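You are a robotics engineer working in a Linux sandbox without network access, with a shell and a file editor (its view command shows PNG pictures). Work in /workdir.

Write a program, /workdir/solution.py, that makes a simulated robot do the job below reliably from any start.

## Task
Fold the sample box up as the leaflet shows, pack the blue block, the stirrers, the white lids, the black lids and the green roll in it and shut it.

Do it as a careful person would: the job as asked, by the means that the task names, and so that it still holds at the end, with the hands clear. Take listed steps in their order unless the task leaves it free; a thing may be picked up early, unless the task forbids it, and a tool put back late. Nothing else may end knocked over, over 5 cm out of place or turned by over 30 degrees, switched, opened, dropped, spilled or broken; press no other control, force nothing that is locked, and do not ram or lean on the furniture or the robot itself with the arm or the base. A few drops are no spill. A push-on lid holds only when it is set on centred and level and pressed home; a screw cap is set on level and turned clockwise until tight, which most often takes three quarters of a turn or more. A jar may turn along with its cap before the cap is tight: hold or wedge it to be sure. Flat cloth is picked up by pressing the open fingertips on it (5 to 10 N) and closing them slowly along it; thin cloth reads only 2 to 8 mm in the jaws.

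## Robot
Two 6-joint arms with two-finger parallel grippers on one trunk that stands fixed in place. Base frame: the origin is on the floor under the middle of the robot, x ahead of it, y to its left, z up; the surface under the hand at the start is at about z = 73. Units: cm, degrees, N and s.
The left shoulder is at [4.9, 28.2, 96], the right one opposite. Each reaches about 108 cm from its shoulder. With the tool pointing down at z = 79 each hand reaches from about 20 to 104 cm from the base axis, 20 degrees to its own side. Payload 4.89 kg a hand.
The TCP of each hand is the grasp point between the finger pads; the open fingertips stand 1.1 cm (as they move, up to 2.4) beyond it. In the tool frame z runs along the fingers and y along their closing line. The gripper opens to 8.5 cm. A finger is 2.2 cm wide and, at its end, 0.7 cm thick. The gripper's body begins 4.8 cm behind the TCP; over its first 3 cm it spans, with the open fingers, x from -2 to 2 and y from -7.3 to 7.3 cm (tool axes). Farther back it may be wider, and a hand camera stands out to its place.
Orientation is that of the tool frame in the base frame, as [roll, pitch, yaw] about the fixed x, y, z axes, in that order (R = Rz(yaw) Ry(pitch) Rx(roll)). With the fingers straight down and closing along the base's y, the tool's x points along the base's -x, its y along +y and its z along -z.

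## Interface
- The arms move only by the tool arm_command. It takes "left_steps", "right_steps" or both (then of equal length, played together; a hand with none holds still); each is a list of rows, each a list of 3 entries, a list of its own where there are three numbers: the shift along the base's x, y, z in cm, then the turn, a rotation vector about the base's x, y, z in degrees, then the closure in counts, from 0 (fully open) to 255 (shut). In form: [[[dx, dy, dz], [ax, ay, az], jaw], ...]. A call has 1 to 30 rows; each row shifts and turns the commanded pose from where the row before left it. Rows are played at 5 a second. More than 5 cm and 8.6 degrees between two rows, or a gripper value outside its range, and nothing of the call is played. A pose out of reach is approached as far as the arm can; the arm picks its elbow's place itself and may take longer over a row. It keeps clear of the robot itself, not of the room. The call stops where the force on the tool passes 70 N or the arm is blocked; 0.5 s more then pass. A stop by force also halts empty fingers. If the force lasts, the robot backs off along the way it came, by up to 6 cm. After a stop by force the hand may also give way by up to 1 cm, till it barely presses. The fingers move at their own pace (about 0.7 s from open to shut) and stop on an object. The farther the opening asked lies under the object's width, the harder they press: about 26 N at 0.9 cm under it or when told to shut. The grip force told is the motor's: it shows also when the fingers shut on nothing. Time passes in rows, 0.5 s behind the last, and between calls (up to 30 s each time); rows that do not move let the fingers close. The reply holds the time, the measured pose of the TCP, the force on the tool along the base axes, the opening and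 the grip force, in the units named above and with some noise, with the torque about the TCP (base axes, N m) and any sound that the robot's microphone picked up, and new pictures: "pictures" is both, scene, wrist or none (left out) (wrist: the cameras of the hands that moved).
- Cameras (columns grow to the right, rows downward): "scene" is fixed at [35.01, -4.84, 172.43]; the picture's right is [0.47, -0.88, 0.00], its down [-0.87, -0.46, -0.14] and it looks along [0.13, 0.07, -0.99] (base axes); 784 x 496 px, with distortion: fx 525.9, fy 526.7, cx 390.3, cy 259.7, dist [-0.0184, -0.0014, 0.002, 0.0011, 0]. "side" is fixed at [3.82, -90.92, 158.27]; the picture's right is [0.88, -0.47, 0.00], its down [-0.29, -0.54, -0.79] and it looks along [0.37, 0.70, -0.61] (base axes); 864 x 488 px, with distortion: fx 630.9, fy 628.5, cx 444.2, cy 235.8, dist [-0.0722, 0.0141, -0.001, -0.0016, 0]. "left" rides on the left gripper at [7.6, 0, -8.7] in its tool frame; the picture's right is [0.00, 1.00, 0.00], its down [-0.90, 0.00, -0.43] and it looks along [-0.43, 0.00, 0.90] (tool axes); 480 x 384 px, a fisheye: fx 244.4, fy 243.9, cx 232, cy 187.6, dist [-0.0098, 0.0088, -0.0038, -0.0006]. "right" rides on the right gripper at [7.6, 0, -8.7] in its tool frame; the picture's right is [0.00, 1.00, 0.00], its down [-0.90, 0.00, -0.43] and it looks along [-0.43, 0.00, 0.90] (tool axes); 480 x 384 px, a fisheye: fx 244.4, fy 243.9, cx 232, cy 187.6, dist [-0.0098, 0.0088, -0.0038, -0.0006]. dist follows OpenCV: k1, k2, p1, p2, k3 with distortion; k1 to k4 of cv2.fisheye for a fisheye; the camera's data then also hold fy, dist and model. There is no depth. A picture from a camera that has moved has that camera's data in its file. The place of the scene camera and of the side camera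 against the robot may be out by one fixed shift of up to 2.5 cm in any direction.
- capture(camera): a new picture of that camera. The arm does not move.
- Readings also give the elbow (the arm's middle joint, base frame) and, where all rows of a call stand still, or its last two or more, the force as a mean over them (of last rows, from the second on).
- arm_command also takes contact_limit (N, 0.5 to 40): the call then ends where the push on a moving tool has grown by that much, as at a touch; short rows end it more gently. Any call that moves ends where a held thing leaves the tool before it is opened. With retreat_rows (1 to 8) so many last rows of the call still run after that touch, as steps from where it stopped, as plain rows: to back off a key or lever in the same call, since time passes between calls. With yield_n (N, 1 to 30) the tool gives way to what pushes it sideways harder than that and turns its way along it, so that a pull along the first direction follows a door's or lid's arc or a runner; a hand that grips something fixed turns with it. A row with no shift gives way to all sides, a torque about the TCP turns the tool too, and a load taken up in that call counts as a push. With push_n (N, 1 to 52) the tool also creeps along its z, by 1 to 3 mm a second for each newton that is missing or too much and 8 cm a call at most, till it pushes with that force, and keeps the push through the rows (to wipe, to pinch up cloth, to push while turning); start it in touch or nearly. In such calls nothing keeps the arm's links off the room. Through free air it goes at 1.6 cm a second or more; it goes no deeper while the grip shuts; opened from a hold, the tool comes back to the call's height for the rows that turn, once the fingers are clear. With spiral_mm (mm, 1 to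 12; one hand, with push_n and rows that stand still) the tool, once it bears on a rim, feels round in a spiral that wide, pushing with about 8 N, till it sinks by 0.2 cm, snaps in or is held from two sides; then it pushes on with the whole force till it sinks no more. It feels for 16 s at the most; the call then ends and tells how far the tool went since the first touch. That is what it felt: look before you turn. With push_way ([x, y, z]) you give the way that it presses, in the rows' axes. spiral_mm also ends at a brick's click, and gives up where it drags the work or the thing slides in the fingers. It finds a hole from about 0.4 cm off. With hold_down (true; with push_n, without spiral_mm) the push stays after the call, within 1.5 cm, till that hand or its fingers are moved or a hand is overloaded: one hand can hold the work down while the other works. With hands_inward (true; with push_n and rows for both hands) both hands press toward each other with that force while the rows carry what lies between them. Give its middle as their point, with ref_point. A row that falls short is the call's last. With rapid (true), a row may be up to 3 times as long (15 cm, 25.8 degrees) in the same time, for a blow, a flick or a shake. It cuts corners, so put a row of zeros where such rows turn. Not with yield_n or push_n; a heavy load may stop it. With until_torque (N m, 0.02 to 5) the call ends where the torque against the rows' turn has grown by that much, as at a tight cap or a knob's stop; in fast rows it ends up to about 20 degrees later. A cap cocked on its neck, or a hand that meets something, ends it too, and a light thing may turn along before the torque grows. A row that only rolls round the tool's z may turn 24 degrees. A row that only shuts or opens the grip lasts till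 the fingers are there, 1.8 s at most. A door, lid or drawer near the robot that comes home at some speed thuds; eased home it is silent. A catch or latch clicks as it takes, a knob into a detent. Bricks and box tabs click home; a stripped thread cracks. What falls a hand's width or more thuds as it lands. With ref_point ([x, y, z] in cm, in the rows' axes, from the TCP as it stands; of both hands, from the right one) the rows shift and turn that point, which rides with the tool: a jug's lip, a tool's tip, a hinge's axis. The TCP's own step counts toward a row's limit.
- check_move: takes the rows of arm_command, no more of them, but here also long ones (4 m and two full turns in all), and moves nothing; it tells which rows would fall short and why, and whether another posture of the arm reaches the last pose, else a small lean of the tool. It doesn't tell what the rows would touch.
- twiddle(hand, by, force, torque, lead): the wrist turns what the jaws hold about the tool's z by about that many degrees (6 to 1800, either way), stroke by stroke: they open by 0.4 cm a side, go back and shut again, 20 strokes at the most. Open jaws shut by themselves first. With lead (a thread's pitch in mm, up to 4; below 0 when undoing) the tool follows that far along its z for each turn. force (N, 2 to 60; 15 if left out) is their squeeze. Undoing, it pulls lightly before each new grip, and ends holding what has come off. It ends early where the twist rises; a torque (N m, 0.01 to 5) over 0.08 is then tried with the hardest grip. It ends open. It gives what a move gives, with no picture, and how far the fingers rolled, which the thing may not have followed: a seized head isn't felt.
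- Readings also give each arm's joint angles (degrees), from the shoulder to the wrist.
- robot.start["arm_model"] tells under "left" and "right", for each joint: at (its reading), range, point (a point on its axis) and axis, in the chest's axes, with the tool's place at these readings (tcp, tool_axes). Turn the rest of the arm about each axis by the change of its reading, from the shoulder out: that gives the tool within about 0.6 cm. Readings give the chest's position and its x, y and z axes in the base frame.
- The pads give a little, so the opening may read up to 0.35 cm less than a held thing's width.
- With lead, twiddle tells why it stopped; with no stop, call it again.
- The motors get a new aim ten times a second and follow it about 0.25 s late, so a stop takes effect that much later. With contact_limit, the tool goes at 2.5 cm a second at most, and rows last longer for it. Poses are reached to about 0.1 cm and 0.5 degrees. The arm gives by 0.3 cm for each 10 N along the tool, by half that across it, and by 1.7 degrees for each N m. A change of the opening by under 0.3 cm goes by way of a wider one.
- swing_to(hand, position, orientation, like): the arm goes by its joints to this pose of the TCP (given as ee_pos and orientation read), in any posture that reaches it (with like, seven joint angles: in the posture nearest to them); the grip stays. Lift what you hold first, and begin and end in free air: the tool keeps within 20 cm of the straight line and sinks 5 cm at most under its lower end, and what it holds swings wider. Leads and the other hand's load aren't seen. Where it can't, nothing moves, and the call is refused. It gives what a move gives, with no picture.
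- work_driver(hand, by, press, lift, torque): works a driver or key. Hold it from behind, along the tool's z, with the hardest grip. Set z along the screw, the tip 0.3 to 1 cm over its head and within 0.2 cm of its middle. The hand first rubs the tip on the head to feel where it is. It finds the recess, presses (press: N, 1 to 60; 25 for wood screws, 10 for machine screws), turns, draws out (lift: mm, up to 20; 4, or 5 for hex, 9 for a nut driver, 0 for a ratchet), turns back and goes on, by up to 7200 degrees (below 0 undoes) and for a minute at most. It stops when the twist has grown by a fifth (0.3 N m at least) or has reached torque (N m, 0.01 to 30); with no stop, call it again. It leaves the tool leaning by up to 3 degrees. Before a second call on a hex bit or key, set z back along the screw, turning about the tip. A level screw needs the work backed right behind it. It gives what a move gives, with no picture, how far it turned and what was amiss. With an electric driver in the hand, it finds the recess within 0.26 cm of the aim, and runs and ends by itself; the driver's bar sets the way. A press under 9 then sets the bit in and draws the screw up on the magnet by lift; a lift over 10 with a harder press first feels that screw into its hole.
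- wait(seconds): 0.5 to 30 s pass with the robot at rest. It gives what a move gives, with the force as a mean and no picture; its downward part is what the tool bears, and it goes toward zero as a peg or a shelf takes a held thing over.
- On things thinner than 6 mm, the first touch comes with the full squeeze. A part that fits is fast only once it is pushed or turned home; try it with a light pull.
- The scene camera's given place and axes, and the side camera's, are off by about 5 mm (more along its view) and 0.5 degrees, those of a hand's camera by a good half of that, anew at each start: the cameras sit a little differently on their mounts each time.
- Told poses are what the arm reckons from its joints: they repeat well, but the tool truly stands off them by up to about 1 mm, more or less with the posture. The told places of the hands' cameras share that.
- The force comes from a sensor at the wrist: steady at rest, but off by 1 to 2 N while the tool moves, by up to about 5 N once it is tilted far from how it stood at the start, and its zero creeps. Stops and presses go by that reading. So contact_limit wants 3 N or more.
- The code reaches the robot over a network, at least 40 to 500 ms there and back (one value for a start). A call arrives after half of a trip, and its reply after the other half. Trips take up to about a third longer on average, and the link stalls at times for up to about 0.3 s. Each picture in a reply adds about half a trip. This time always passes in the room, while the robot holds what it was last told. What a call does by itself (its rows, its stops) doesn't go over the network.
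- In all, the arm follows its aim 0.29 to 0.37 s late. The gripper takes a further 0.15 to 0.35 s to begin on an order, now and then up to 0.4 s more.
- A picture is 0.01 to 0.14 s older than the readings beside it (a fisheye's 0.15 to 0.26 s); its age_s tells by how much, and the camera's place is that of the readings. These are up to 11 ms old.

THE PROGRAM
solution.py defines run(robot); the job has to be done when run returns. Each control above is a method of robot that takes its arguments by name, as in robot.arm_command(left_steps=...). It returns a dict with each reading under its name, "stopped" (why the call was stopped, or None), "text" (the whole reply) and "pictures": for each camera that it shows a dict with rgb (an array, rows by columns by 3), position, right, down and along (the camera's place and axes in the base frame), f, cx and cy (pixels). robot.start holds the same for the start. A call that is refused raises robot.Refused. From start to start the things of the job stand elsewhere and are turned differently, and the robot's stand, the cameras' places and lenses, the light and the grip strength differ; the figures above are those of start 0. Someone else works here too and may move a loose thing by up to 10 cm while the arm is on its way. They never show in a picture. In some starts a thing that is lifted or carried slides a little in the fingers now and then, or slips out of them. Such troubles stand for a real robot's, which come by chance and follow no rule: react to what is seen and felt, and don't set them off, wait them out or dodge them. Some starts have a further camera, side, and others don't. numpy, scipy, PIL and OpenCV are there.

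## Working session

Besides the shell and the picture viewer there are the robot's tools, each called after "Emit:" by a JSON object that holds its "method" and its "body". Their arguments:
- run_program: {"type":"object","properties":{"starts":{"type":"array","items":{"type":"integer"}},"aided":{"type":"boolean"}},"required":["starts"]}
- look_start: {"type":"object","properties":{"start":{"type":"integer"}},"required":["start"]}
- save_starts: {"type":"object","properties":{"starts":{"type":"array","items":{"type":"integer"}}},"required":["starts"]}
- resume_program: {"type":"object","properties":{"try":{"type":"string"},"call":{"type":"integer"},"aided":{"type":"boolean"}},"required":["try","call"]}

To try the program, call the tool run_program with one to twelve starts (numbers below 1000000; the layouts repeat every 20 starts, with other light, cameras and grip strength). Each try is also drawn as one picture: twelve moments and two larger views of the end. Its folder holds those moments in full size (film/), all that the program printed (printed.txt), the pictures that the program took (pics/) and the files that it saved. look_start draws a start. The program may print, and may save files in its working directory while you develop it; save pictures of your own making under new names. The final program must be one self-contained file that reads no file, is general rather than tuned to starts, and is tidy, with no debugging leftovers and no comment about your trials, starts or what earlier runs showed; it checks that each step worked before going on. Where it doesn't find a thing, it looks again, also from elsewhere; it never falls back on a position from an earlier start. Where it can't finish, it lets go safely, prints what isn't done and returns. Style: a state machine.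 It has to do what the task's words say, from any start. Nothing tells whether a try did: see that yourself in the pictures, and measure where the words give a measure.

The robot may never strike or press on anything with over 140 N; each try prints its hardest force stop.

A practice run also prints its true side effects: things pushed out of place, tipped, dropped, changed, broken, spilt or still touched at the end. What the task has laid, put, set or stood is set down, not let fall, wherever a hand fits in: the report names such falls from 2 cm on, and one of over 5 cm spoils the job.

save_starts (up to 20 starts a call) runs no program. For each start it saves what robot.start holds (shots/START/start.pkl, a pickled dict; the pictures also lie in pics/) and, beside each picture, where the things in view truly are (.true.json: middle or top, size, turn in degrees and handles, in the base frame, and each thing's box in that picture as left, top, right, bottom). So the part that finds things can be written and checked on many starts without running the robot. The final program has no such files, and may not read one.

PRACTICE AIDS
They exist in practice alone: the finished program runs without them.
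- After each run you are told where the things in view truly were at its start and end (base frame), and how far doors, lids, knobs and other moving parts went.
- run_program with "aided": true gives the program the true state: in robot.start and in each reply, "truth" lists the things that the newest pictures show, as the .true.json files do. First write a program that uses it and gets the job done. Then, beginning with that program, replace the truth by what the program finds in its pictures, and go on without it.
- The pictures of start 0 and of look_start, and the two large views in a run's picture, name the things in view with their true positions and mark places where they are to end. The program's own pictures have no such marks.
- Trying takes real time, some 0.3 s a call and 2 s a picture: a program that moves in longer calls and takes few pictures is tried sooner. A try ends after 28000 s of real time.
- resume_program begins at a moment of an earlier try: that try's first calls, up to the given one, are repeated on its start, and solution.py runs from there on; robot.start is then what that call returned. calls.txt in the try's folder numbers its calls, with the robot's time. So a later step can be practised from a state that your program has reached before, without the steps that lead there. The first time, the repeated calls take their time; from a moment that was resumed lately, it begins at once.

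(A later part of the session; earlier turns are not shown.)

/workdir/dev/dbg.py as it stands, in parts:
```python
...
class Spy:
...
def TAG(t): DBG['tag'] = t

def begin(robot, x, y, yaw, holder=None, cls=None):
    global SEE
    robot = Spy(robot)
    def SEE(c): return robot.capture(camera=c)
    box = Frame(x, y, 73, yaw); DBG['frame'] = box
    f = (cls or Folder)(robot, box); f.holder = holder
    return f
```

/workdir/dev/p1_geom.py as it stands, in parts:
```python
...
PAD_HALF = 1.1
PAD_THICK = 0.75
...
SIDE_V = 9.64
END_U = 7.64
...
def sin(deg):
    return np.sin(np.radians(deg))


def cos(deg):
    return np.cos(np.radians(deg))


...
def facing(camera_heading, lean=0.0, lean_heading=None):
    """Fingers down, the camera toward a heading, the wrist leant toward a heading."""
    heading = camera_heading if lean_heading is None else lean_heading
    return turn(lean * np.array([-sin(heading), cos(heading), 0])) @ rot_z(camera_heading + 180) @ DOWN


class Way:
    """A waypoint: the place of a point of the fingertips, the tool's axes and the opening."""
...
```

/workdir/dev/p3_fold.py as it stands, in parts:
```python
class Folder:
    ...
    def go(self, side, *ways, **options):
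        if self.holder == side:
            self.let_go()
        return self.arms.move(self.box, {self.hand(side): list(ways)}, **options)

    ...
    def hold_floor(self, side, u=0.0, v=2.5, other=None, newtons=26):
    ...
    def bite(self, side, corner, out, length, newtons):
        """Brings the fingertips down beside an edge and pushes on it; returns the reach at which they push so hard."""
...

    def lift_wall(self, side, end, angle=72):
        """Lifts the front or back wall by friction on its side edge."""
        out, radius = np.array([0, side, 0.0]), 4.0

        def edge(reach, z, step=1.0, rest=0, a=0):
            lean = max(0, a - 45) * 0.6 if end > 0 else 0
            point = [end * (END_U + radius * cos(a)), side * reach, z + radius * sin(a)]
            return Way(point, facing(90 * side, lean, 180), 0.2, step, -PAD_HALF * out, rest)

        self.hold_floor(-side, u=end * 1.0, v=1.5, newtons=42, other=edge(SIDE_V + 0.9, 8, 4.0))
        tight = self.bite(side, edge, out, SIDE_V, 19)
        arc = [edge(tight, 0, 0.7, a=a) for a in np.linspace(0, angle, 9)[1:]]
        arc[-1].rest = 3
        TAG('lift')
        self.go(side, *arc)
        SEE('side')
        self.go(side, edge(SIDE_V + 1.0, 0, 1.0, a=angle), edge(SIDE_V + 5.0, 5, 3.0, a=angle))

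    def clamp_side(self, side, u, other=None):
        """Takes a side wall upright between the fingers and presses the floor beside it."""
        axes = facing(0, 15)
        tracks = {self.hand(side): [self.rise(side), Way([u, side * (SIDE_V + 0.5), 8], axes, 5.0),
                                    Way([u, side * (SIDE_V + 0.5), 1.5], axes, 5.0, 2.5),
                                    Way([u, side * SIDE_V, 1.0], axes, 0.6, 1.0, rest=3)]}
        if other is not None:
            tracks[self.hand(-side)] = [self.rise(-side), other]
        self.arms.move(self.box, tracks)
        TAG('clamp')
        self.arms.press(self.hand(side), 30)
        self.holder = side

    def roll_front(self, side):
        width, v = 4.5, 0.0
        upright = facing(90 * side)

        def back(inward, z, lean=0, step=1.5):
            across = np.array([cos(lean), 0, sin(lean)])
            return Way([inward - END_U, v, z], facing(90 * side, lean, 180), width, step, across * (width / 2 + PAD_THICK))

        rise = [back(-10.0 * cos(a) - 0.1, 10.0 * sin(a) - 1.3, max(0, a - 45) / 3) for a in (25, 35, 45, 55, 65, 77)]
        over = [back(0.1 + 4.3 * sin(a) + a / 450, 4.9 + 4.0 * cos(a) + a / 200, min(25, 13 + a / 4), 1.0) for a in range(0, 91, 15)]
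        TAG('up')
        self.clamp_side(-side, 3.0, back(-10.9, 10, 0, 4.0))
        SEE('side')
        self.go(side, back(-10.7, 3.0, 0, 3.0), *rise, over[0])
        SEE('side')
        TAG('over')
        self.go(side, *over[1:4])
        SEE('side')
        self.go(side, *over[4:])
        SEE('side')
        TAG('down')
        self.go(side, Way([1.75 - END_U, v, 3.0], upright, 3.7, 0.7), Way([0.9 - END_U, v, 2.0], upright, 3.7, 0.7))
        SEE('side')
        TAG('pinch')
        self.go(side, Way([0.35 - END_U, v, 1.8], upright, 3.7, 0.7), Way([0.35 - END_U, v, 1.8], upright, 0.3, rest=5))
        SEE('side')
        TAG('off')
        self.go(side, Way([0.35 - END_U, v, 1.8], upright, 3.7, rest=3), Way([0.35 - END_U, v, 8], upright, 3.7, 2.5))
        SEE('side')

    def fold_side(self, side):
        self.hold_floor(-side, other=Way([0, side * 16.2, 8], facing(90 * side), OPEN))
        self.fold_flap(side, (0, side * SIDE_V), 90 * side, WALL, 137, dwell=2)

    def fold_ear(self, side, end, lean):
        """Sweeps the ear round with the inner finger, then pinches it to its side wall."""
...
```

Emit:
{"method": "resume_program", "body": {"try": "008_start4", "call": 22, "aided": true}}

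```text
start 4: the program ran to its end; ended at 100 s after 22 calls; force stops 0; side effects: sample box is still touched; sample box left side is still touched; picture: runs/010_start4/film.png
truly, at the start (base frame, cm): sample box middle [42.5, 1.1, 73.1], turned -89.0 degrees; blue block middle [62.1, 22.0, 73.8], turned 149.0 degrees; sample box inside top [42.7, 1.1, 73.3], turned -89.0 degrees; stirrers middle [27.8, -20.6, 73.8], turned 146.0 degrees; white lids middle [26.8, 22.0, 73.8], turned -41.0 degrees; black lids middle [47.7, -26.2, 73.8], turned 142.0 degrees; green roll middle [42.0, 21.1, 73.8], turned -106.0 degrees; sample box right lid wing middle [62.5, -9.6, 73.1], turned to 0.0 degrees (shut 90.0, open 0.0); sample box right back ear middle [52.6, -10.7, 73.1], turned to 0.0 degrees (shut 90.0, open 0.0); leaflet middle [68.6, -51.5, 86.3], turned -90.0 degrees; folded blue t-shirt middle [43.1, 45.8, 75.9], turned -89.0 degrees; leaflet middle [83.7, -2.2, 86.3], turned -90.0 degrees; folded red t-shirt middle [43.8, 46.1, 73.9], turned -91.0 degrees; sample box right side middle [42.7, -10.9, 73.1], turned to 0.0 degrees (shut 90.0, open 0.0); brass thumb nut middle [42.7, -45.7, 79.9], turned -90.0 degrees; sample box lid middle [62.0, 1.4, 73.1], turned to 0.0 degrees (shut 90.0, open 0.0)
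truly, at the end (base frame, cm): sample box middle [42.9, 0.9, 73.1], turned -89.0 degrees; blue block middle [62.1, 22.0, 73.8], turned 149.0 degrees; sample box inside top [43.1, 0.9, 73.3], turned -89.0 degrees; stirrers middle [27.8, -20.6, 73.8], turned 146.0 degrees; white lids middle [26.8, 22.0, 73.8], turned -41.0 degrees; black lids middle [47.7, -26.2, 73.8], turned 142.0 degrees; green roll middle [42.0, 21.1, 73.8], turned -106.0 degrees; sample box left side middle [42.8, 10.7, 75.5], turned to 86.8 degrees (shut 90.0, open 0.0); sample box left back ear middle [52.7, 10.9, 75.5], turned to -1.2 degrees (shut 90.0, open 0.0); sample box front wall middle [33.0, 0.7, 73.7], turned to 14.1 degrees (shut 90.0, open 0.0); sample box left front ear middle [35.7, 7.7, 75.7], turned to 93.3 degrees (shut 90.0, open 0.0); sample box wall top middle [30.4, 0.7, 74.4], turned to 0.1 degrees (shut 90.0, open 0.0); sample box right front ear middle [35.7, -7.1, 76.5], turned to 88.1 degrees (shut 90.0, open 0.0); sample box inner wall middle [27.8, 0.7, 75.0], turned to -0.0 degrees (shut 90.0, open 0.0); sample box back wall middle [53.0, 1.1, 73.1], turned to 0.3 degrees (shut 90.0, open 0.0); sample box right side middle [43.1, -9.7, 75.3], turned to 66.8 degrees (shut 90.0, open 0.0)
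truly, parts that move: sample box right lid wing turns from 90 (shut) to 0 (open) degrees: 0 at the start, 0 to 0 on the way, 0 at the end; sample box right back ear turns from 90 (shut) to 0 (open) degrees: 0 at the start, 0 to 0 on the way, 0 at the end; sample box right side turns from 90 (shut) to 0 (open) degrees: 0 at the start, 0 to 68.4 on the way, 66.8 at the end; sample box lid turns from 90 (shut) to 0 (open) degrees: 0 at the start, 0 to 0 on the way, 0 at the end; sample box right front ear turns from 90 (shut) to 0 (open) degrees: 88.4 at the start, 88.1 to 94.7 on the way, 88.1 at the end; sample box left side turns from 90 (shut) to 0 (open) degrees: 70.8 at the start, 70.8 to 86.8 on the way, 86.8 at the end; sample box left front ear turns from 90 (shut) to 0 (open) degrees: 93.4 at the start, 93.3 to 93.4 on the way, 93.3 at the end; sample box back wall turns from 90 (shut) to 0 (open) degrees: 0.1 at the start, 0 to 0.3 on the way, 0.3 at the end
```

```bash
cd /workdir; ./L
```

```text
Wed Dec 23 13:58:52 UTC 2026
/workdir/runs/010_start4
[1]  t=67.3 | L -1.08,1.46,0.65 F0,0,0 w8.53 | R -11.58,-11.64,7.92 F-1,0,-0 w0.21 
[2] press t=68.8 | L -1.04,1.44,0.37 F-4,1,38 w8.55 
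[3] edge t=72.2 | l 41N | R -11.74,-10.70,-0.01 F-3,-19,6 w0.00 
[4] lift t=74.2 | l 42N | R -10.65,-10.57,2.71 F-1,0,0 w0.21 stopped in row 8 (right hand): the held thing left the tool; the commanded pose is now the measured one
[5]  t=75.5 | l 42N | R -8.88,-10.12,3.73 F-1,0,-1 w0.21 
[6]  SEE side box[42.7, 1.3, 73.1] yaw0.0 tilt0 RS=68 LS=71 RFE=95 LFE=93 FW=14
[7]  t=77.5 | l 42N | R -8.90,-15.78,8.71 F-1,0,-0 w0.21 
[8] up t=82.9 | L 2.84,9.52,0.86 F0,2,1 w0.60 | R -21.50,0.01,10.00 F-0,-0,-0 w4.55 
[9] clamp t=84.4 | L 2.90,9.37,0.45 F-8,-1,28 w0.65 
[10]  SEE side box[42.8, 0.9, 73.1] yaw1.0 tilt0 LS=86 RFE=88 LFE=93 FW=14
[11]  t=88.9 | l 32N | R -10.34,-0.06,8.24 F-1,-1,0 w4.55 
[12]  SEE side box[42.9, 0.9, 73.1] yaw1.0 tilt0 LS=86 RFE=88 LFE=93 FW=14
[13] over t=91.2 | l 31N | R -7.07,-0.04,6.69 F-0,-0,-0 w4.55 
[14]  SEE side box[42.9, 0.9, 73.1] yaw1.0 tilt0 RS=67 LS=86 RFE=88 LFE=93 FW=14
[15]  t=93.1 | l 31N | R -5.75,-0.08,4.10 F-1,0,1 w4.55 
[16]  SEE side box[42.9, 0.9, 73.1] yaw1.0 tilt0 RS=67 LS=86 RFE=88 LFE=93 FW=14
[17] down t=95.2 | l 30N | R -6.67,-0.09,2.02 F-0,2,-0 w3.77 
[18]  SEE side box[42.9, 0.9, 73.1] yaw1.0 tilt0 RS=67 LS=87 RFE=88 LFE=93 FW=14
[19] pinch t=97.5 | l 30N | R -7.18,-0.08,1.82 F-0,0,-1 w0.31 
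[20]  SEE side box[42.9, 0.9, 73.1] yaw1.0 tilt0 RS=67 LS=87 RFE=88 LFE=93 FW=14
[21] off t=100.0 | l 30N | R -7.24,-0.07,8.02 F-0,0,-0 w3.72 
[22]  SEE side box[42.9, 0.9, 73.1] yaw1.0 tilt0 RS=67 LS=87 RFE=88 LFE=93 FW=14
```

```bash
cd /workdir; python3 - <<'E'
s=open('dev/p3_fold.py').read()
a=s.index('    def lift_wall'); b=s.index('    def clamp_side')
new='''    def lift_wall(self, side, end, angle=68):
        """Lifts the front or back wall by friction on its side edge, with the corner of one pad."""
        out, radius = np.array([0, side, 0.0]), 4.25

        def edge(reach, z, step=1.0, rest=0, a=0):
            axes = facing(90 * side - 20 * side * end, max(0, a - 45) * 0.6 if end > 0 else 0, 180)
            corner = -PAD_HALF * axes[:, 0] + 0.8 * axes[:, 1] * np.sign(axes[0, 1] * end)
            point = [end * (END_U + radius * cos(a)), side * reach, z + radius * sin(a)]
            return Way(point, axes, 0.2, step, corner, rest)

        self.hold_floor(-side, u=end * 1.0, v=1.5, newtons=42, other=edge(SIDE_V + 0.9, 8, 4.0))
        tight = self.bite(side, edge, out, SIDE_V, 20)
        arc = [edge(tight, 0, 0.7, a=a) for a in np.linspace(0, angle, 9)[1:]]
        arc[-1].rest = 3
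        TAG('lift')
        self.go(side, *arc)
        SEE('side')
        self.go(side, edge(SIDE_V + 1.0, 0, 1.0, a=angle), edge(SIDE_V + 5.0, 5, 3.0, a=angle))

'''
s=s[:a]+new+s[b:]
open('dev/p3_fold.py','w').write(s)
E
python3 - <<'E'
exec(open('/workdir/dev/p1_geom.py').read())
print(facing(-90).round(2)); print(facing(0,15).round(2))
E
./B e4
```

```text
[[-0. -1.  0.]
 [-1.  0.  0.]
 [ 0.  0. -1.]]
[[ 0.97 -0.   -0.26]
 [-0.   -1.    0.  ]
 [-0.26  0.   -0.97]]
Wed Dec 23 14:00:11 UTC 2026
```

Emit:
{"method": "resume_program", "body": {"try": "008_start4", "call": 22, "aided": true}}

```text
start 4: the program ran to its end; ended at 100 s after 21 calls; force stops 0; side effects: sample box is still touched; sample box left side is still touched; picture: runs/011_start4/film.png
truly, at the start (base frame, cm): sample box middle [42.5, 1.1, 73.1], turned -89.0 degrees; blue block middle [62.1, 22.0, 73.8], turned 149.0 degrees; sample box inside top [42.7, 1.1, 73.3], turned -89.0 degrees; stirrers middle [27.8, -20.6, 73.8], turned 146.0 degrees; white lids middle [26.8, 22.0, 73.8], turned -41.0 degrees; black lids middle [47.7, -26.2, 73.8], turned 142.0 degrees; green roll middle [42.0, 21.1, 73.8], turned -106.0 degrees; sample box right lid wing middle [62.5, -9.6, 73.1], turned to 0.0 degrees (shut 90.0, open 0.0); sample box right back ear middle [52.6, -10.7, 73.1], turned to 0.0 degrees (shut 90.0, open 0.0); leaflet middle [68.6, -51.5, 86.3], turned -90.0 degrees; folded blue t-shirt middle [43.1, 45.8, 75.9], turned -89.0 degrees; leaflet middle [83.7, -2.2, 86.3], turned -90.0 degrees; folded red t-shirt middle [43.8, 46.1, 73.9], turned -91.0 degrees; sample box right side middle [42.7, -10.9, 73.1], turned to 0.0 degrees (shut 90.0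, open 0.0); brass thumb nut middle [42.7, -45.7, 79.9], turned -90.0 degrees; sample box lid middle [62.0, 1.4, 73.1], turned to 0.0 degrees (shut 90.0, open 0.0)
truly, at the end (base frame, cm): sample box middle [43.0, 0.9, 73.1], turned -89.0 degrees; blue block middle [62.1, 22.0, 73.8], turned 149.0 degrees; sample box inside top [43.2, 0.9, 73.3], turned -89.0 degrees; stirrers middle [27.8, -20.6, 73.8], turned 146.0 degrees; white lids middle [26.8, 22.0, 73.8], turned -41.0 degrees; black lids middle [47.7, -26.2, 73.8], turned 142.0 degrees; green roll middle [42.0, 21.1, 73.8], turned -106.0 degrees; sample box left side middle [42.8, 10.7, 75.5], turned to 87.4 degrees (shut 90.0, open 0.0); sample box left back ear middle [52.8, 10.9, 75.5], turned to -1.2 degrees (shut 90.0, open 0.0); sample box left front ear middle [35.7, 7.6, 75.6], turned to 93.3 degrees (shut 90.0, open 0.0); sample box front wall middle [33.0, 0.7, 73.3], turned to 4.5 degrees (shut 90.0, open 0.0); sample box right front ear middle [35.7, -7.1, 76.4], turned to 88.1 degrees (shut 90.0, open 0.0); sample box wall top middle [30.3, 0.6, 73.6], turned to 0.0 degrees (shut 90.0, open 0.0); sample box back wall middle [53.0, 1.1, 73.1], turned to 0.2 degrees (shut 90.0, open 0.0); sample box inner wall middle [27.7, 0.6, 73.8], turned to -0.0 degrees (shut 90.0, open 0.0); sample box right side middle [43.2, -9.6, 75.4], turned to 68.0 degrees (shut 90.0, open 0.0)
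truly, parts that move: sample box right lid wing turns from 90 (shut) to 0 (open) degrees: 0 at the start, 0 to 0 on the way, 0 at the end; sample box right back ear turns from 90 (shut) to 0 (open) degrees: 0 at the start, 0 to 0 on the way, 0 at the end; sample box right side turns from 90 (shut) to 0 (open) degrees: 0 at the start, 0 to 68.4 on the way, 68 at the end; sample box lid turns from 90 (shut) to 0 (open) degrees: 0 at the start, 0 to 0 on the way, 0 at the end; sample box right front ear turns from 90 (shut) to 0 (open) degrees: 88.4 at the start, 88.1 to 93.8 on the way, 88.1 at the end; sample box left side turns from 90 (shut) to 0 (open) degrees: 70.8 at the start, 70.8 to 87.4 on the way, 87.4 at the end; sample box left front ear turns from 90 (shut) to 0 (open) degrees: 93.4 at the start, 93.3 to 93.4 on the way, 93.3 at the end; sample box back wall turns from 90 (shut) to 0 (open) degrees: 0.1 at the start, 0 to 0.3 on the way, 0.2 at the end
```

```bash
cd /workdir; ./L
```

```text
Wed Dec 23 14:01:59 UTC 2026
/workdir/runs/011_start4
[1]  t=66.7 | L -1.06,1.49,0.65 F0,0,0 w8.53 | R -11.48,-11.90,8.00 F-0,1,-0 w0.21 
[2] press t=68.2 | L -1.03,1.48,0.37 F-8,1,39 w8.55 
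[3] edge t=70.8 | l 42N | R -11.66,-10.86,0.00 F-3,-17,6 w0.16 
[4] lift t=73.8 | l 42N | R -8.94,-10.20,3.96 F-2,1,-0 w0.21 
[5]  SEE side box[42.7, 1.3, 73.1] yaw0.0 tilt0 RS=68 LS=71 RFE=94 LFE=93 FW=4
[6]  t=76.6 | l 42N | R -8.85,-15.94,8.96 F-0,0,-1 w0.21 
[7] up t=83.0 | L 2.85,9.57,0.83 F-0,1,0 w0.65 | R -21.58,0.01,9.99 F-1,-0,0 w4.52 
[8] clamp t=84.5 | L 2.89,9.43,0.47 F-8,-0,27 w0.68 
[9]  SEE side box[42.9, 0.9, 73.1] yaw1.0 tilt0 LS=85 RFE=88 LFE=93 FW=4
[10]  t=89.0 | l 30N | R -10.43,-0.04,8.26 F-1,-1,0 w4.52 
[11]  SEE side box[42.9, 0.9, 73.1] yaw1.0 tilt0 LS=87 RFE=88 LFE=93 FW=4
[12] over t=91.2 | l 29N | R -7.12,-0.08,6.79 F-0,-0,0 w4.52 
[13]  SEE side box[42.9, 0.9, 73.1] yaw1.0 tilt0 RS=68 LS=87 RFE=88 LFE=93 FW=4
[14]  t=93.1 | l 30N | R -5.79,-0.01,4.15 F-1,-0,1 w4.52 
[15]  SEE side box[43.0, 0.9, 73.1] yaw1.0 tilt0 RS=68 LS=87 RFE=88 LFE=93 FW=4
[16] down t=95.2 | l 29N | R -6.77,-0.05,2.09 F0,1,-0 w3.72 
[17]  SEE side box[43.0, 0.9, 73.1] yaw1.0 tilt0 RS=68 LS=87 RFE=88 LFE=93 FW=4
[18] pinch t=97.5 | l 29N | R -7.29,-0.04,1.91 F-0,-0,-1 w0.29 
[19]  SEE side box[43.0, 0.9, 73.1] yaw1.0 tilt0 RS=68 LS=87 RFE=88 LFE=93 FW=4
[20] off t=99.8 | l 29N | R -7.30,-0.07,8.06 F-1,-0,0 w3.69 
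[21]  SEE side box[43.0, 0.9, 73.1] yaw1.0 tilt0 RS=68 LS=87 RFE=88 LFE=93 FW=4
```

```bash
cd /workdir; cat > dev/e4.py <<'E'
def run(robot):
    f=begin(robot,42.7,1.2,0.9,1)
    side=end=-1
    out, radius = np.array([0, side, 0.0]), 4.3
    def edge(reach, z, step=1.0, rest=0, a=0):
        axes = facing(90 * side)
        corner = -PAD_HALF * axes[:, 0] + np.array([0.75+0.37,0,0])
        point = [end * (END_U + radius * cos(a)), side * reach, z + radius * sin(a)]
        return Way(point, axes, 1.5, step, corner, rest)
    f.hold_floor(-side, u=end * 1.0, v=1.5, newtons=50, other=edge(SIDE_V + 0.9, 8, 4.0))
    tight = f.bite(side, edge, out, SIDE_V, 27)
    f.robot.capture(camera='right')
    for a in (4,8,12,12,16,20,26,34,45,57,68):
        f.go(side, edge(tight,0,0.7,a=a))
        f.robot.capture(camera='right')
    f.go(side, edge(SIDE_V + 1.0, 0, 1.0, a=68), edge(SIDE_V + 5.0, 5, 3.0, a=68))
    f.robot.capture(camera='right')
E
./B e4
```

```text
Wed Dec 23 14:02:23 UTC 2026
```

Emit:
{"method": "resume_program", "body": {"try": "008_start4", "call": 22, "aided": true}}

```text
start 4: the program ran to its end; ended at 88 s after 28 calls; force stops 0; side effects: sample box is still touched; picture: runs/012_start4/film.png
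truly, at the start (base frame, cm): sample box middle [42.5, 1.1, 73.1], turned -89.0 degrees; blue block middle [62.1, 22.0, 73.8], turned 149.0 degrees; sample box inside top [42.7, 1.1, 73.3], turned -89.0 degrees; stirrers middle [27.8, -20.6, 73.8], turned 146.0 degrees; white lids middle [26.8, 22.0, 73.8], turned -41.0 degrees; black lids middle [47.7, -26.2, 73.8], turned 142.0 degrees; green roll middle [42.0, 21.1, 73.8], turned -106.0 degrees; sample box right lid wing middle [62.5, -9.6, 73.1], turned to 0.0 degrees (shut 90.0, open 0.0); sample box right back ear middle [52.6, -10.7, 73.1], turned to 0.0 degrees (shut 90.0, open 0.0); leaflet middle [68.6, -51.5, 86.3], turned -90.0 degrees; folded blue t-shirt middle [43.1, 45.8, 75.9], turned -89.0 degrees; leaflet middle [83.7, -2.2, 86.3], turned -90.0 degrees; folded red t-shirt middle [43.8, 46.1, 73.9], turned -91.0 degrees; sample box right side middle [42.7, -10.9, 73.1], turned to 0.0 degrees (shut 90.0, open 0.0); brass thumb nut middle [42.7, -45.7, 79.9], turned -90.0 degrees; sample box lid middle [62.0, 1.4, 73.1], turned to 0.0 degrees (shut 90.0, open 0.0)
truly, at the end (base frame, cm): sample box middle [42.8, 1.4, 73.1], turned -91.0 degrees; blue block middle [62.1, 22.0, 73.8], turned 149.0 degrees; sample box inside top [43.0, 1.4, 73.3], turned -91.0 degrees; stirrers middle [27.8, -20.6, 73.8], turned 146.0 degrees; white lids middle [26.8, 22.0, 73.8], turned -41.0 degrees; black lids middle [47.7, -26.2, 73.8], turned 142.0 degrees; sample box left front ear middle [35.7, 9.2, 76.3], turned to 93.4 degrees (shut 90.0, open 0.0); sample box left side middle [42.9, 11.8, 75.4], turned to 70.8 degrees (shut 90.0, open 0.0); sample box front wall middle [32.9, 1.5, 74.1], turned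 to 22.8 degrees (shut 90.0, open 0.0); sample box back wall middle [52.8, 1.3, 73.1], turned to 0.1 degrees (shut 90.0, open 0.0); sample box wall top middle [30.5, 1.5, 75.1], turned to 0.0 degrees (shut 90.0, open 0.0); sample box right front ear middle [35.3, -6.3, 76.4], turned to 88.2 degrees (shut 90.0, open 0.0); sample box right side middle [42.7, -9.1, 75.3], turned to 68.4 degrees (shut 90.0, open 0.0); sample box inner wall middle [28.0, 1.6, 76.1], turned to -0.0 degrees (shut 90.0, open 0.0); sample box left back ear middle [52.9, 11.8, 75.3], turned to -1.3 degrees (shut 90.0, open 0.0); sample box right back ear middle [52.6, -9.2, 75.3], turned to -0.0 degrees (shut 90.0, open 0.0)
truly, parts that move: sample box right lid wing turns from 90 (shut) to 0 (open) degrees: 0 at the start, 0 to 0 on the way, 0 at the end; sample box right back ear turns from 90 (shut) to 0 (open) degrees: 0 at the start, 0 to 0 on the way, -0 at the end; sample box right side turns from 90 (shut) to 0 (open) degrees: 0 at the start, 0 to 68.4 on the way, 68.4 at the end; sample box lid turns from 90 (shut) to 0 (open) degrees: 0 at the start, 0 to 0 on the way, 0 at the end; sample box right front ear turns from 90 (shut) to 0 (open) degrees: 88.4 at the start, 88.2 to 88.4 on the way, 88.2 at the end; sample box left side turns from 90 (shut) to 0 (open) degrees: 70.8 at the start, 70.8 to 70.8 on the way, 70.8 at the end; sample box left front ear turns from 90 (shut) to 0 (open) degrees: 93.4 at the start, 93.4 to 93.4 on the way, 93.4 at the end; sample box back wall turns from 90 (shut) to 0 (open) degrees: 0.1 at the start, 0 to 0.2 on the way, 0.1 at the end
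```

```bash
cd /workdir; ./L
```

```text
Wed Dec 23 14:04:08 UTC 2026
/workdir/runs/012_start4
[1]  t=67.3 | L -1.14,1.48,0.62 F0,0,0 w8.53 | R -13.04,-11.61,7.88 F-1,0,-0 w1.43 
[2] press t=68.8 | L -1.08,1.49,0.36 F-9,5,47 w8.61 
[3] edge t=71.6 | l 50N | R -13.21,-10.61,0.01 F-1,-23,7 w1.43 
[4]  SEE right box[42.7, 1.3, 73.1] yaw0.0 tilt0 RS=68 LS=71 RFE=88 LFE=93
[5]  t=72.7 | l 50N | R -13.23,-10.45,0.03 F-2,-23,-1 w1.43 
[6]  SEE right box[42.8, 1.3, 73.1] yaw0.0 tilt0 RS=68 LS=71 RFE=88 LFE=93
[7]  t=73.8 | l 50N | R -13.20,-10.41,0.30 F-2,-20,-2 w1.43 
[8]  SEE right box[42.8, 1.4, 73.1] yaw0.0 tilt0 RS=68 LS=71 RFE=88 LFE=93 FW=4
[9]  t=74.9 | l 50N | R -13.17,-10.41,0.55 F-1,-21,-3 w1.43 
[10]  SEE right box[42.8, 1.4, 73.1] yaw0.0 tilt0 RS=68 LS=71 RFE=88 LFE=93 FW=7
[11]  t=76.0 | l 50N | R -13.17,-10.39,0.57 F-1,-20,-3 w1.43 
[12]  SEE right box[42.8, 1.4, 73.1] yaw0.0 tilt0 RS=68 LS=71 RFE=88 LFE=93 FW=7
[13]  t=77.1 | l 50N | R -13.15,-10.39,0.74 F-2,-20,-5 w1.43 
[14]  SEE right box[42.8, 1.4, 73.1] yaw-1.0 tilt0 RS=68 LS=71 RFE=88 LFE=93 FW=9
[15]  t=78.2 | l 50N | R -13.12,-10.36,1.07 F-2,-19,-5 w1.43 
[16]  SEE right box[42.8, 1.4, 73.1] yaw-1.0 tilt0 RS=68 LS=71 RFE=88 LFE=93 FW=13
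[17]  t=79.3 | l 49N | R -12.91,-10.36,1.47 F-2,-16,-6 w1.43 
[18]  SEE right box[42.8, 1.4, 73.1] yaw-1.0 tilt0 RS=68 LS=71 RFE=88 LFE=93 FW=18
[19]  t=80.4 | l 50N | R -12.63,-10.35,2.00 F-3,-16,-5 w1.43 
[20]  SEE right box[42.8, 1.4, 73.1] yaw-1.0 tilt0 RS=68 LS=71 RFE=88 LFE=93 FW=26
[21]  t=81.8 | l 50N | R -12.11,-10.36,2.63 F-3,-20,-5 w1.43 
[22]  SEE right box[42.8, 1.4, 73.1] yaw-1.0 tilt0 RS=68 LS=71 RFE=88 LFE=93 FW=35
[23]  t=83.1 | l 50N | R -11.45,-10.35,3.21 F-4,-18,-4 w1.43 
[24]  SEE right box[42.8, 1.4, 73.1] yaw-1.0 tilt0 RS=68 LS=71 RFE=88 LFE=93 FW=46
[25]  t=84.4 | l 50N | R -10.63,-10.34,3.64 F-5,-20,-4 w1.48 
[26]  SEE right box[42.8, 1.4, 73.1] yaw-1.0 tilt0 RS=68 LS=71 RFE=88 LFE=93 FW=55
[27]  t=87.4 | l 50N | R -10.40,-15.68,8.94 F-0,0,-1 w1.43 
[28]  SEE right box[42.8, 1.4, 73.1] yaw-1.0 tilt0 RS=68 LS=71 RFE=88 LFE=93 FW=23
```

```bash
cd /workdir; python3 - <<'E'
s=open('dev/p3_fold.py').read()
a=s.index('    def lift_wall'); b=s.index('    def clamp_side')
new='''    def lift_wall(self, side, end, angle=68):
        """Lifts the front or back wall by friction on its side edge, with the back of one finger."""
        out, radius = np.array([0, side, 0.0]), 4.3

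        def edge(reach, z, step=1.0, rest=0, a=0):
            point = [end * (END_U + radius * cos(a)), side * reach, z + radius * sin(a)]
            return Way(point, facing(180), 0.0, step, -PAD_THICK * out, rest)

        self.hold_floor(-side, u=end * 1.0, v=1.5, newtons=50, other=edge(SIDE_V + 0.9, 8, 4.0))
        tight = self.bite(side, edge, out, SIDE_V, 26)
        arc = [edge(tight, 0, 0.7, a=a) for a in np.linspace(0, angle, 9)[1:]]
        arc[-1].rest = 3
        TAG('lift')
        self.go(side, *arc)
        SEE('side')
        self.go(side, edge(SIDE_V + 1.0, 0, 1.0, a=angle), edge(SIDE_V + 7.0, 5, 3.0, a=angle))

'''
s=s[:a]+new+s[b:]
s=s.replace("rise = [back(-10.0 * cos(a) - 0.1, 10.0 * sin(a) - 1.3, max(0, a - 45) / 3) for a in (25, 35, 45, 55, 65, 77)]",
 "rise = [back(-10.2 * cos(a) - 0.1, 10.2 * sin(a) - 2.8 + a / 50, max(0, a - 45) / 3) for a in (19, 27, 35, 45, 55, 65, 77)]")
s=s.replace("self.clamp_side(-side, 3.0, back(-10.9, 10, 0, 4.0))\n        SEE('side')\n        self.go(side, back(-10.7, 3.0, 0, 3.0), *rise, over[0])","self.clamp_side(-side, 3.0, back(-11.2, 10, 0, 4.0))\n        SEE('side')\n        self.go(side, back(-10.9, 0.9, 0, 3.0), *rise, over[0])")
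open('dev/p3_fold.py','w').write(s)
E
cat > dev/e4.py <<'E'
def run(robot):
    f=begin(robot,42.7,1.2,0.9,1)
    f.lift_wall(-1,-1)
    f.roll_front(-1)
E
./B e4
```

```text
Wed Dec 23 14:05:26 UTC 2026
```

Emit:
{"method": "resume_program", "body": {"try": "008_start4", "call": 22, "aided": true}}

```text
start 4: the program ran to its end; ended at 99 s after 23 calls; force stops 0; side effects: sample box is still touched; sample box left side is still touched; picture: runs/013_start4/film.png
truly, at the start (base frame, cm): sample box middle [42.5, 1.1, 73.1], turned -89.0 degrees; blue block middle [62.1, 22.0, 73.8], turned 149.0 degrees; sample box inside top [42.7, 1.1, 73.3], turned -89.0 degrees; stirrers middle [27.8, -20.6, 73.8], turned 146.0 degrees; white lids middle [26.8, 22.0, 73.8], turned -41.0 degrees; black lids middle [47.7, -26.2, 73.8], turned 142.0 degrees; green roll middle [42.0, 21.1, 73.8], turned -106.0 degrees; sample box right lid wing middle [62.5, -9.6, 73.1], turned to 0.0 degrees (shut 90.0, open 0.0); sample box right back ear middle [52.6, -10.7, 73.1], turned to 0.0 degrees (shut 90.0, open 0.0); leaflet middle [68.6, -51.5, 86.3], turned -90.0 degrees; folded blue t-shirt middle [43.1, 45.8, 75.9], turned -89.0 degrees; leaflet middle [83.7, -2.2, 86.3], turned -90.0 degrees; folded red t-shirt middle [43.8, 46.1, 73.9], turned -91.0 degrees; sample box right side middle [42.7, -10.9, 73.1], turned to 0.0 degrees (shut 90.0, open 0.0); brass thumb nut middle [42.7, -45.7, 79.9], turned -90.0 degrees; sample box lid middle [62.0, 1.4, 73.1], turned to 0.0 degrees (shut 90.0, open 0.0)
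truly, at the end (base frame, cm): sample box middle [43.0, 0.9, 73.1], turned -89.0 degrees; blue block middle [62.1, 22.0, 73.8], turned 149.0 degrees; sample box inside top [43.1, 0.9, 73.3], turned -89.0 degrees; stirrers middle [27.8, -20.6, 73.8], turned 146.0 degrees; white lids middle [26.8, 22.0, 73.8], turned -41.0 degrees; black lids middle [47.7, -26.2, 73.8], turned 142.0 degrees; green roll middle [42.0, 21.1, 73.8], turned -106.0 degrees; sample box left side middle [42.8, 10.7, 75.5], turned to 88.0 degrees (shut 90.0, open 0.0); sample box left back ear middle [52.8, 10.9, 75.5], turned to -1.2 degrees (shut 90.0, open 0.0); sample box left front ear middle [35.7, 7.7, 75.6], turned to 93.3 degrees (shut 90.0, open 0.0); sample box front wall middle [32.9, 0.8, 73.2], turned to 0.4 degrees (shut 90.0, open 0.0); sample box right front ear middle [35.7, -7.0, 76.4], turned to 88.1 degrees (shut 90.0, open 0.0); sample box wall top middle [30.3, 0.8, 73.2], turned to -0.0 degrees (shut 90.0, open 0.0); sample box back wall middle [53.0, 1.1, 73.1], turned to 0.3 degrees (shut 90.0, open 0.0); sample box inner wall middle [27.6, 0.7, 73.2], turned to -0.0 degrees (shut 90.0, open 0.0); sample box right side middle [43.1, -9.6, 75.4], turned to 68.4 degrees (shut 90.0, open 0.0)
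truly, parts that move: sample box right lid wing turns from 90 (shut) to 0 (open) degrees: 0 at the start, 0 to 0 on the way, 0 at the end; sample box right back ear turns from 90 (shut) to 0 (open) degrees: 0 at the start, 0 to 0 on the way, 0 at the end; sample box right side turns from 90 (shut) to 0 (open) degrees: 0 at the start, 0 to 68.4 on the way, 68.4 at the end; sample box lid turns from 90 (shut) to 0 (open) degrees: 0 at the start, 0 to 0 on the way, 0 at the end; sample box right front ear turns from 90 (shut) to 0 (open) degrees: 88.4 at the start, 88.1 to 88.4 on the way, 88.1 at the end; sample box left side turns from 90 (shut) to 0 (open) degrees: 70.8 at the start, 70.8 to 88 on the way, 88 at the end; sample box left front ear turns from 90 (shut) to 0 (open) degrees: 93.4 at the start, 93.3 to 93.4 on the way, 93.3 at the end; sample box back wall turns from 90 (shut) to 0 (open) degrees: 0.1 at the start, 0 to 0.3 on the way, 0.3 at the end
```

```bash
cd /workdir; ./L
```

```text
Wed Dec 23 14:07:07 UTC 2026
/workdir/runs/013_start4
[1]  t=65.2 | L -1.08,1.49,0.64 F0,0,1 w8.53 | R -11.91,-11.24,8.01 F-1,0,0 w0.00 
[2] press t=66.8 | L -1.06,1.48,0.36 F-9,5,47 w8.61 
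[3] edge t=69.6 | l 50N | R -12.01,-10.11,-0.01 F1,-19,2 w0.00 
[4]  t=70.8 | l 50N | R -12.03,-9.98,-0.00 F0,-22,3 w0.00 
[5]  t=72.0 | l 50N | R -12.05,-9.86,-0.02 F-2,-24,3 w0.00 
[6] lift t=74.9 | l 50N | R -9.28,-8.99,3.99 F-1,0,0 w0.00 
[7]  SEE side box[42.7, 1.3, 73.1] yaw0.0 tilt0 RS=68 LS=71 RFE=88 LFE=93
[8]  t=77.0 | l 50N | R -9.31,-17.34,8.95 F-1,0,-0 w0.00 
[9] up t=82.4 | L 2.82,9.55,0.80 F-0,0,2 w0.60 | R -21.88,0.01,10.01 F0,-0,-0 w4.52 
[10] clamp t=84.0 | L 2.81,9.41,0.43 F-8,-1,28 w0.65 
[11]  SEE side box[42.9, 0.9, 73.1] yaw1.0 tilt0 LS=86 RFE=88 LFE=93
[12]  t=85.9 | l 28N | R -21.69,0.02,2.82 F-1,0,-0 w4.52 right hand out of reach, approached as far as the arm can: row 4 (row 4: the arm would meet the robot's body; short by 1
[13]  SEE side box[42.9, 0.9, 73.1] yaw1.0 tilt0 LS=87 RFE=88 LFE=93
[14] over t=90.2 | l 30N | R -7.08,-0.05,6.69 F0,0,1 w4.52 
[15]  SEE side box[42.9, 0.9, 73.1] yaw1.0 tilt0 RS=68 LS=88 RFE=88 LFE=93
[16]  t=92.1 | l 30N | R -5.73,-0.01,4.07 F0,0,1 w4.52 
[17]  SEE side box[42.9, 0.9, 73.1] yaw1.0 tilt0 RS=68 LS=88 RFE=88 LFE=93
[18] down t=94.3 | l 30N | R -6.66,0.01,1.98 F-1,0,-0 w3.72 
[19]  SEE side box[43.0, 0.9, 73.1] yaw1.0 tilt0 RS=68 LS=88 RFE=88 LFE=93
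[20] pinch t=96.6 | l 30N | R -7.21,-0.01,1.78 F-0,1,-1 w0.29 
[21]  SEE side box[43.0, 0.9, 73.1] yaw1.0 tilt0 RS=68 LS=88 RFE=88 LFE=93
[22] off t=98.9 | l 29N | R -7.28,-0.06,7.95 F0,-0,-0 w3.69 
[23]  SEE side box[43.0, 0.9, 73.1] yaw1.0 tilt0 RS=68 LS=88 RFE=88 LFE=93
```

```bash
cd /workdir; python3 - <<'E'
s=open('dev/p3_fold.py').read()
a=s.index('    def lift_wall'); b=s.index('    def clamp_side')
new='''    def lift_wall(self, side, end, angle=72):
        """Lifts the front or back wall by friction on its side edge, with the side of one pad."""
        out, radius = np.array([0, side, 0.0]), 4.3
        width = 1.5 if end < 0 else 0.6

        def edge(reach, z, step=1.0, rest=0, a=0):
            lean = 0 if end < 0 else max(20 - a, 0) - max(a - 45, 0) * 0.6
            axes = facing(90 * side, lean, 0)
            pad = -PAD_HALF * out + (width + PAD_THICK) / 2 * axes[:, 1] * np.sign(axes[0, 1])
            point = [end * (END_U + radius * cos(a)), side * reach, z + radius * sin(a) + 0.37 * sin(max(lean, 0))]
            return Way(point, axes, width, step, pad, rest)

        self.hold_floor(-side, u=end * 1.0, v=1.5, newtons=50, other=edge(SIDE_V + 0.9, 8, 4.0))
        tight = self.bite(side, edge, out, SIDE_V, 26)
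        arc = [edge(tight, 0, 0.7, a=a) for a in np.linspace(0, angle, 9)[1:]]
        arc[-1].rest = 3
        TAG('lift')
        self.go(side, *arc)
        SEE('side')
        self.go(side, edge(SIDE_V + 1.0, 0, 1.0, a=angle), edge(SIDE_V + 4.0, 2, 3.0, a=angle))

'''
s=s[:a]+new+s[b:]
a=s.index('    def roll_front'); b=s.index('    def fold_side')
new='''    def roll_front(self, side):
        def back(inward, v, z, width, lean=0, step=1.5):
            axes = facing(90 * side, lean)
            corner = np.array([width / 2 + PAD_THICK, 0, 0]) - PAD_HALF * axes[:, 0]
            return Way([inward - END_U, side * v, z], axes, width, step, corner)

        def around(u, z, width, step=0.8, rest=0):
            return Way([u - END_U, side * 2.1, z], facing(90 * side), width, step, rest=rest)

        self.clamp_side(-side, 3.0, back(-7.0, 11.5, 6, 1.5, 30, 4.0))
        under = [back(-7.0, 10.8, 1.3, 1.5, 30, 2.5), back(-7.0, 8.4, 1.3, 1.5, 30, 1.2)]
        rise = [back(-7.5 * cos(a), 8.4 - a / 150, 7.5 * sin(a) - 1.5, 1.5, 30) for a in (30, 40, 50, 60)]
        upright = [back(-2.6, 7.0, 6.5, 1.5, 20), back(-1.4, 4.5, 7.8, 3.0, 10), back(-0.2, 1.0, 8.8, 5.0)]
        over = [back(0.1 + 4.3 * sin(a), 1.0, 4.9 + 4.0 * cos(a) + a / 200, 5.0, step=1.2) for a in range(15, 91, 15)]
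        TAG('up')
        self.go(side, *under, *rise)
        SEE('side')
        self.go(side, *upright)
        SEE('side')
        TAG('over')
        self.go(side, *over[:3])
        SEE('side')
        self.go(side, *over[3:])
        SEE('side')
        TAG('down')
        self.go(side, around(1.3, 4.0, 4.6), around(1.3, 3.0, 3.4), around(0.9, 2.0, 2.6))
        SEE('side')
        TAG('pinch')
        self.go(side, around(0.35, 1.8, 1.6), around(0.35, 1.8, 0.0, rest=5))
        SEE('side')
        TAG('off')
        self.go(side, around(0.35, 1.8, 3.7, rest=3), around(0.35, 8, 3.7, 2.5))
        SEE('side')

'''
s=s[:a]+new+s[b:]
open('dev/p3_fold.py','w').write(s)
E
./B e4
```

```text
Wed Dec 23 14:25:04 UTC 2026
```

Emit:
{"method": "resume_program", "body": {"try": "008_start4", "call": 22, "aided": true}}

```text
start 4: the program ran to its end; ended at 100 s after 22 calls; force stops 0; side effects: sample box is still touched; sample box left side is still touched; picture: runs/014_start4/film.png
truly, at the start (base frame, cm): sample box middle [42.5, 1.1, 73.1], turned -89.0 degrees; blue block middle [62.1, 22.0, 73.8], turned 149.0 degrees; sample box inside top [42.7, 1.1, 73.3], turned -89.0 degrees; stirrers middle [27.8, -20.6, 73.8], turned 146.0 degrees; white lids middle [26.8, 22.0, 73.8], turned -41.0 degrees; black lids middle [47.7, -26.2, 73.8], turned 142.0 degrees; green roll middle [42.0, 21.1, 73.8], turned -106.0 degrees; sample box right lid wing middle [62.5, -9.6, 73.1], turned to 0.0 degrees (shut 90.0, open 0.0); sample box right back ear middle [52.6, -10.7, 73.1], turned to 0.0 degrees (shut 90.0, open 0.0); leaflet middle [68.6, -51.5, 86.3], turned -90.0 degrees; folded blue t-shirt middle [43.1, 45.8, 75.9],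 turned -89.0 degrees; leaflet middle [83.7, -2.2, 86.3], turned -90.0 degrees; folded red t-shirt middle [43.8, 46.1, 73.9], turned -91.0 degrees; sample box right side middle [42.7, -10.9, 73.1], turned to 0.0 degrees (shut 90.0, open 0.0); brass thumb nut middle [42.7, -45.7, 79.9], turned -90.0 degrees; sample box lid middle [62.0, 1.4, 73.1], turned to 0.0 degrees (shut 90.0, open 0.0)
truly, at the end (base frame, cm): sample box middle [43.0, 0.9, 73.1], turned -89.0 degrees; blue block middle [62.1, 22.0, 73.8], turned 149.0 degrees; sample box inside top [43.1, 0.9, 73.3], turned -89.0 degrees; stirrers middle [27.8, -20.6, 73.8], turned 146.0 degrees; white lids middle [26.8, 22.0, 73.8], turned -41.0 degrees; black lids middle [47.7, -26.2, 73.8], turned 142.0 degrees; green roll middle [42.0, 21.1, 73.8], turned -106.0 degrees; sample box left side middle [42.8, 10.7, 75.5], turned to 86.1 degrees (shut 90.0, open 0.0); sample box left back ear middle [52.8, 10.9, 75.5], turned to -1.2 degrees (shut 90.0, open 0.0); sample box right front ear middle [35.7, -7.0, 76.4], turned to 88.1 degrees (shut 90.0, open 0.0); sample box wall top middle [30.7, 0.7, 75.3], turned to 0.1 degrees (shut 90.0, open 0.0); sample box front wall middle [33.2, 0.8, 74.1], turned to 24.6 degrees (shut 90.0, open 0.0); sample box inner wall middle [28.3, 0.7, 76.4], turned to -0.0 degrees (shut 90.0, open 0.0); sample box left front ear middle [35.7, 7.7, 75.7], turned to 93.3 degrees (shut 90.0, open 0.0); sample box back wall middle [53.0, 1.0, 73.1], turned to 0.3 degrees (shut 90.0, open 0.0); sample box right side middle [43.1, -9.6, 75.4], turned to 68.4 degrees (shut 90.0, open 0.0)
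truly, parts that move: sample box right lid wing turns from 90 (shut) to 0 (open) degrees: 0 at the start, 0 to 0 on the way, 0 at the end; sample box right back ear turns from 90 (shut) to 0 (open) degrees: 0 at the start, 0 to 0 on the way, 0 at the end; sample box right side turns from 90 (shut) to 0 (open) degrees: 0 at the start, 0 to 68.4 on the way, 68.4 at the end; sample box lid turns from 90 (shut) to 0 (open) degrees: 0 at the start, 0 to 0 on the way, 0 at the end; sample box right front ear turns from 90 (shut) to 0 (open) degrees: 88.4 at the start, 88.1 to 88.4 on the way, 88.1 at the end; sample box left side turns from 90 (shut) to 0 (open) degrees: 70.8 at the start, 70.8 to 86.1 on the way, 86.1 at the end; sample box left front ear turns from 90 (shut) to 0 (open) degrees: 93.4 at the start, 93.3 to 93.4 on the way, 93.3 at the end; sample box back wall turns from 90 (shut) to 0 (open) degrees: 0.1 at the start, 0 to 0.3 on the way, 0.3 at the end
```

```bash
cd /workdir; ./L
```

```text
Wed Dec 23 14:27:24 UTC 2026
/workdir/runs/014_start4
[1]  t=67.2 | L -1.06,1.45,0.65 F0,-0,0 w8.53 | R -13.09,-11.59,7.88 F-1,1,0 w1.43 
[2] press t=68.8 | L -1.11,1.45,0.36 F-9,2,47 w8.61 
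[3] edge t=71.6 | l 50N | R -13.17,-10.55,0.00 F-0,-24,7 w1.43 
[4] lift t=74.8 | l 50N | R -10.35,-10.48,3.67 F-4,-22,-3 w1.48 
[5]  SEE side box[42.8, 1.4, 73.1] yaw0.0 tilt0 RS=68 LS=71 RFE=88 LFE=93 FW=57
[6]  t=77.4 | l 50N | R -10.08,-14.72,6.03 F-1,0,0 w1.43 
[7]  t=83.8 | L 2.89,9.53,0.75 F0,1,1 w0.65 | R -16.01,-12.48,5.48 F-0,-0,-0 w1.43 
[8] clamp t=85.3 | L 2.90,9.33,0.44 F-7,-1,28 w0.68 
[9] up t=86.3 | l 31N | R -16.05,-12.49,5.50 F-0,0,-1 w1.43 right hand out of reach, approached as far as the arm can: row 1 (row 1: the arm would meet the robot's body; short by 2
[10]  SEE side box[42.9, 0.9, 73.1] yaw1.0 tilt0 LS=86 RFE=88 LFE=93 FW=25
[11]  t=89.4 | l 31N | R -11.12,-2.13,8.85 F-1,-0,-0 w5.04 
[12]  SEE side box[42.9, 0.9, 73.1] yaw1.0 tilt0 RS=68 LS=86 RFE=88 LFE=93 FW=25
[13] over t=91.1 | l 30N | R -7.77,-2.10,8.00 F-0,0,-1 w5.04 
[14]  SEE side box[42.9, 0.9, 73.1] yaw1.0 tilt0 RS=68 LS=86 RFE=88 LFE=93 FW=25
[15]  t=92.7 | l 31N | R -6.50,-2.11,5.40 F-0,1,1 w5.04 
[16]  SEE side box[42.9, 0.9, 73.1] yaw1.0 tilt0 RS=68 LS=86 RFE=88 LFE=93 FW=25
[17] down t=94.8 | l 30N | R -6.71,-2.11,2.05 F-1,1,0 w2.65 
[18]  SEE side box[42.9, 0.9, 73.1] yaw1.0 tilt0 RS=68 LS=86 RFE=88 LFE=93 FW=25
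[19] pinch t=97.3 | l 30N | R -7.30,-2.11,1.85 F-1,-0,-0 w0.00 
[20]  SEE side box[43.0, 0.9, 73.1] yaw1.0 tilt0 RS=68 LS=86 RFE=88 LFE=93 FW=25
[21] off t=99.6 | l 30N | R -7.25,-2.15,8.00 F-0,-0,0 w3.69 
[22]  SEE side box[43.0, 0.9, 73.1] yaw1.0 tilt0 RS=68 LS=86 RFE=88 LFE=93 FW=25
```

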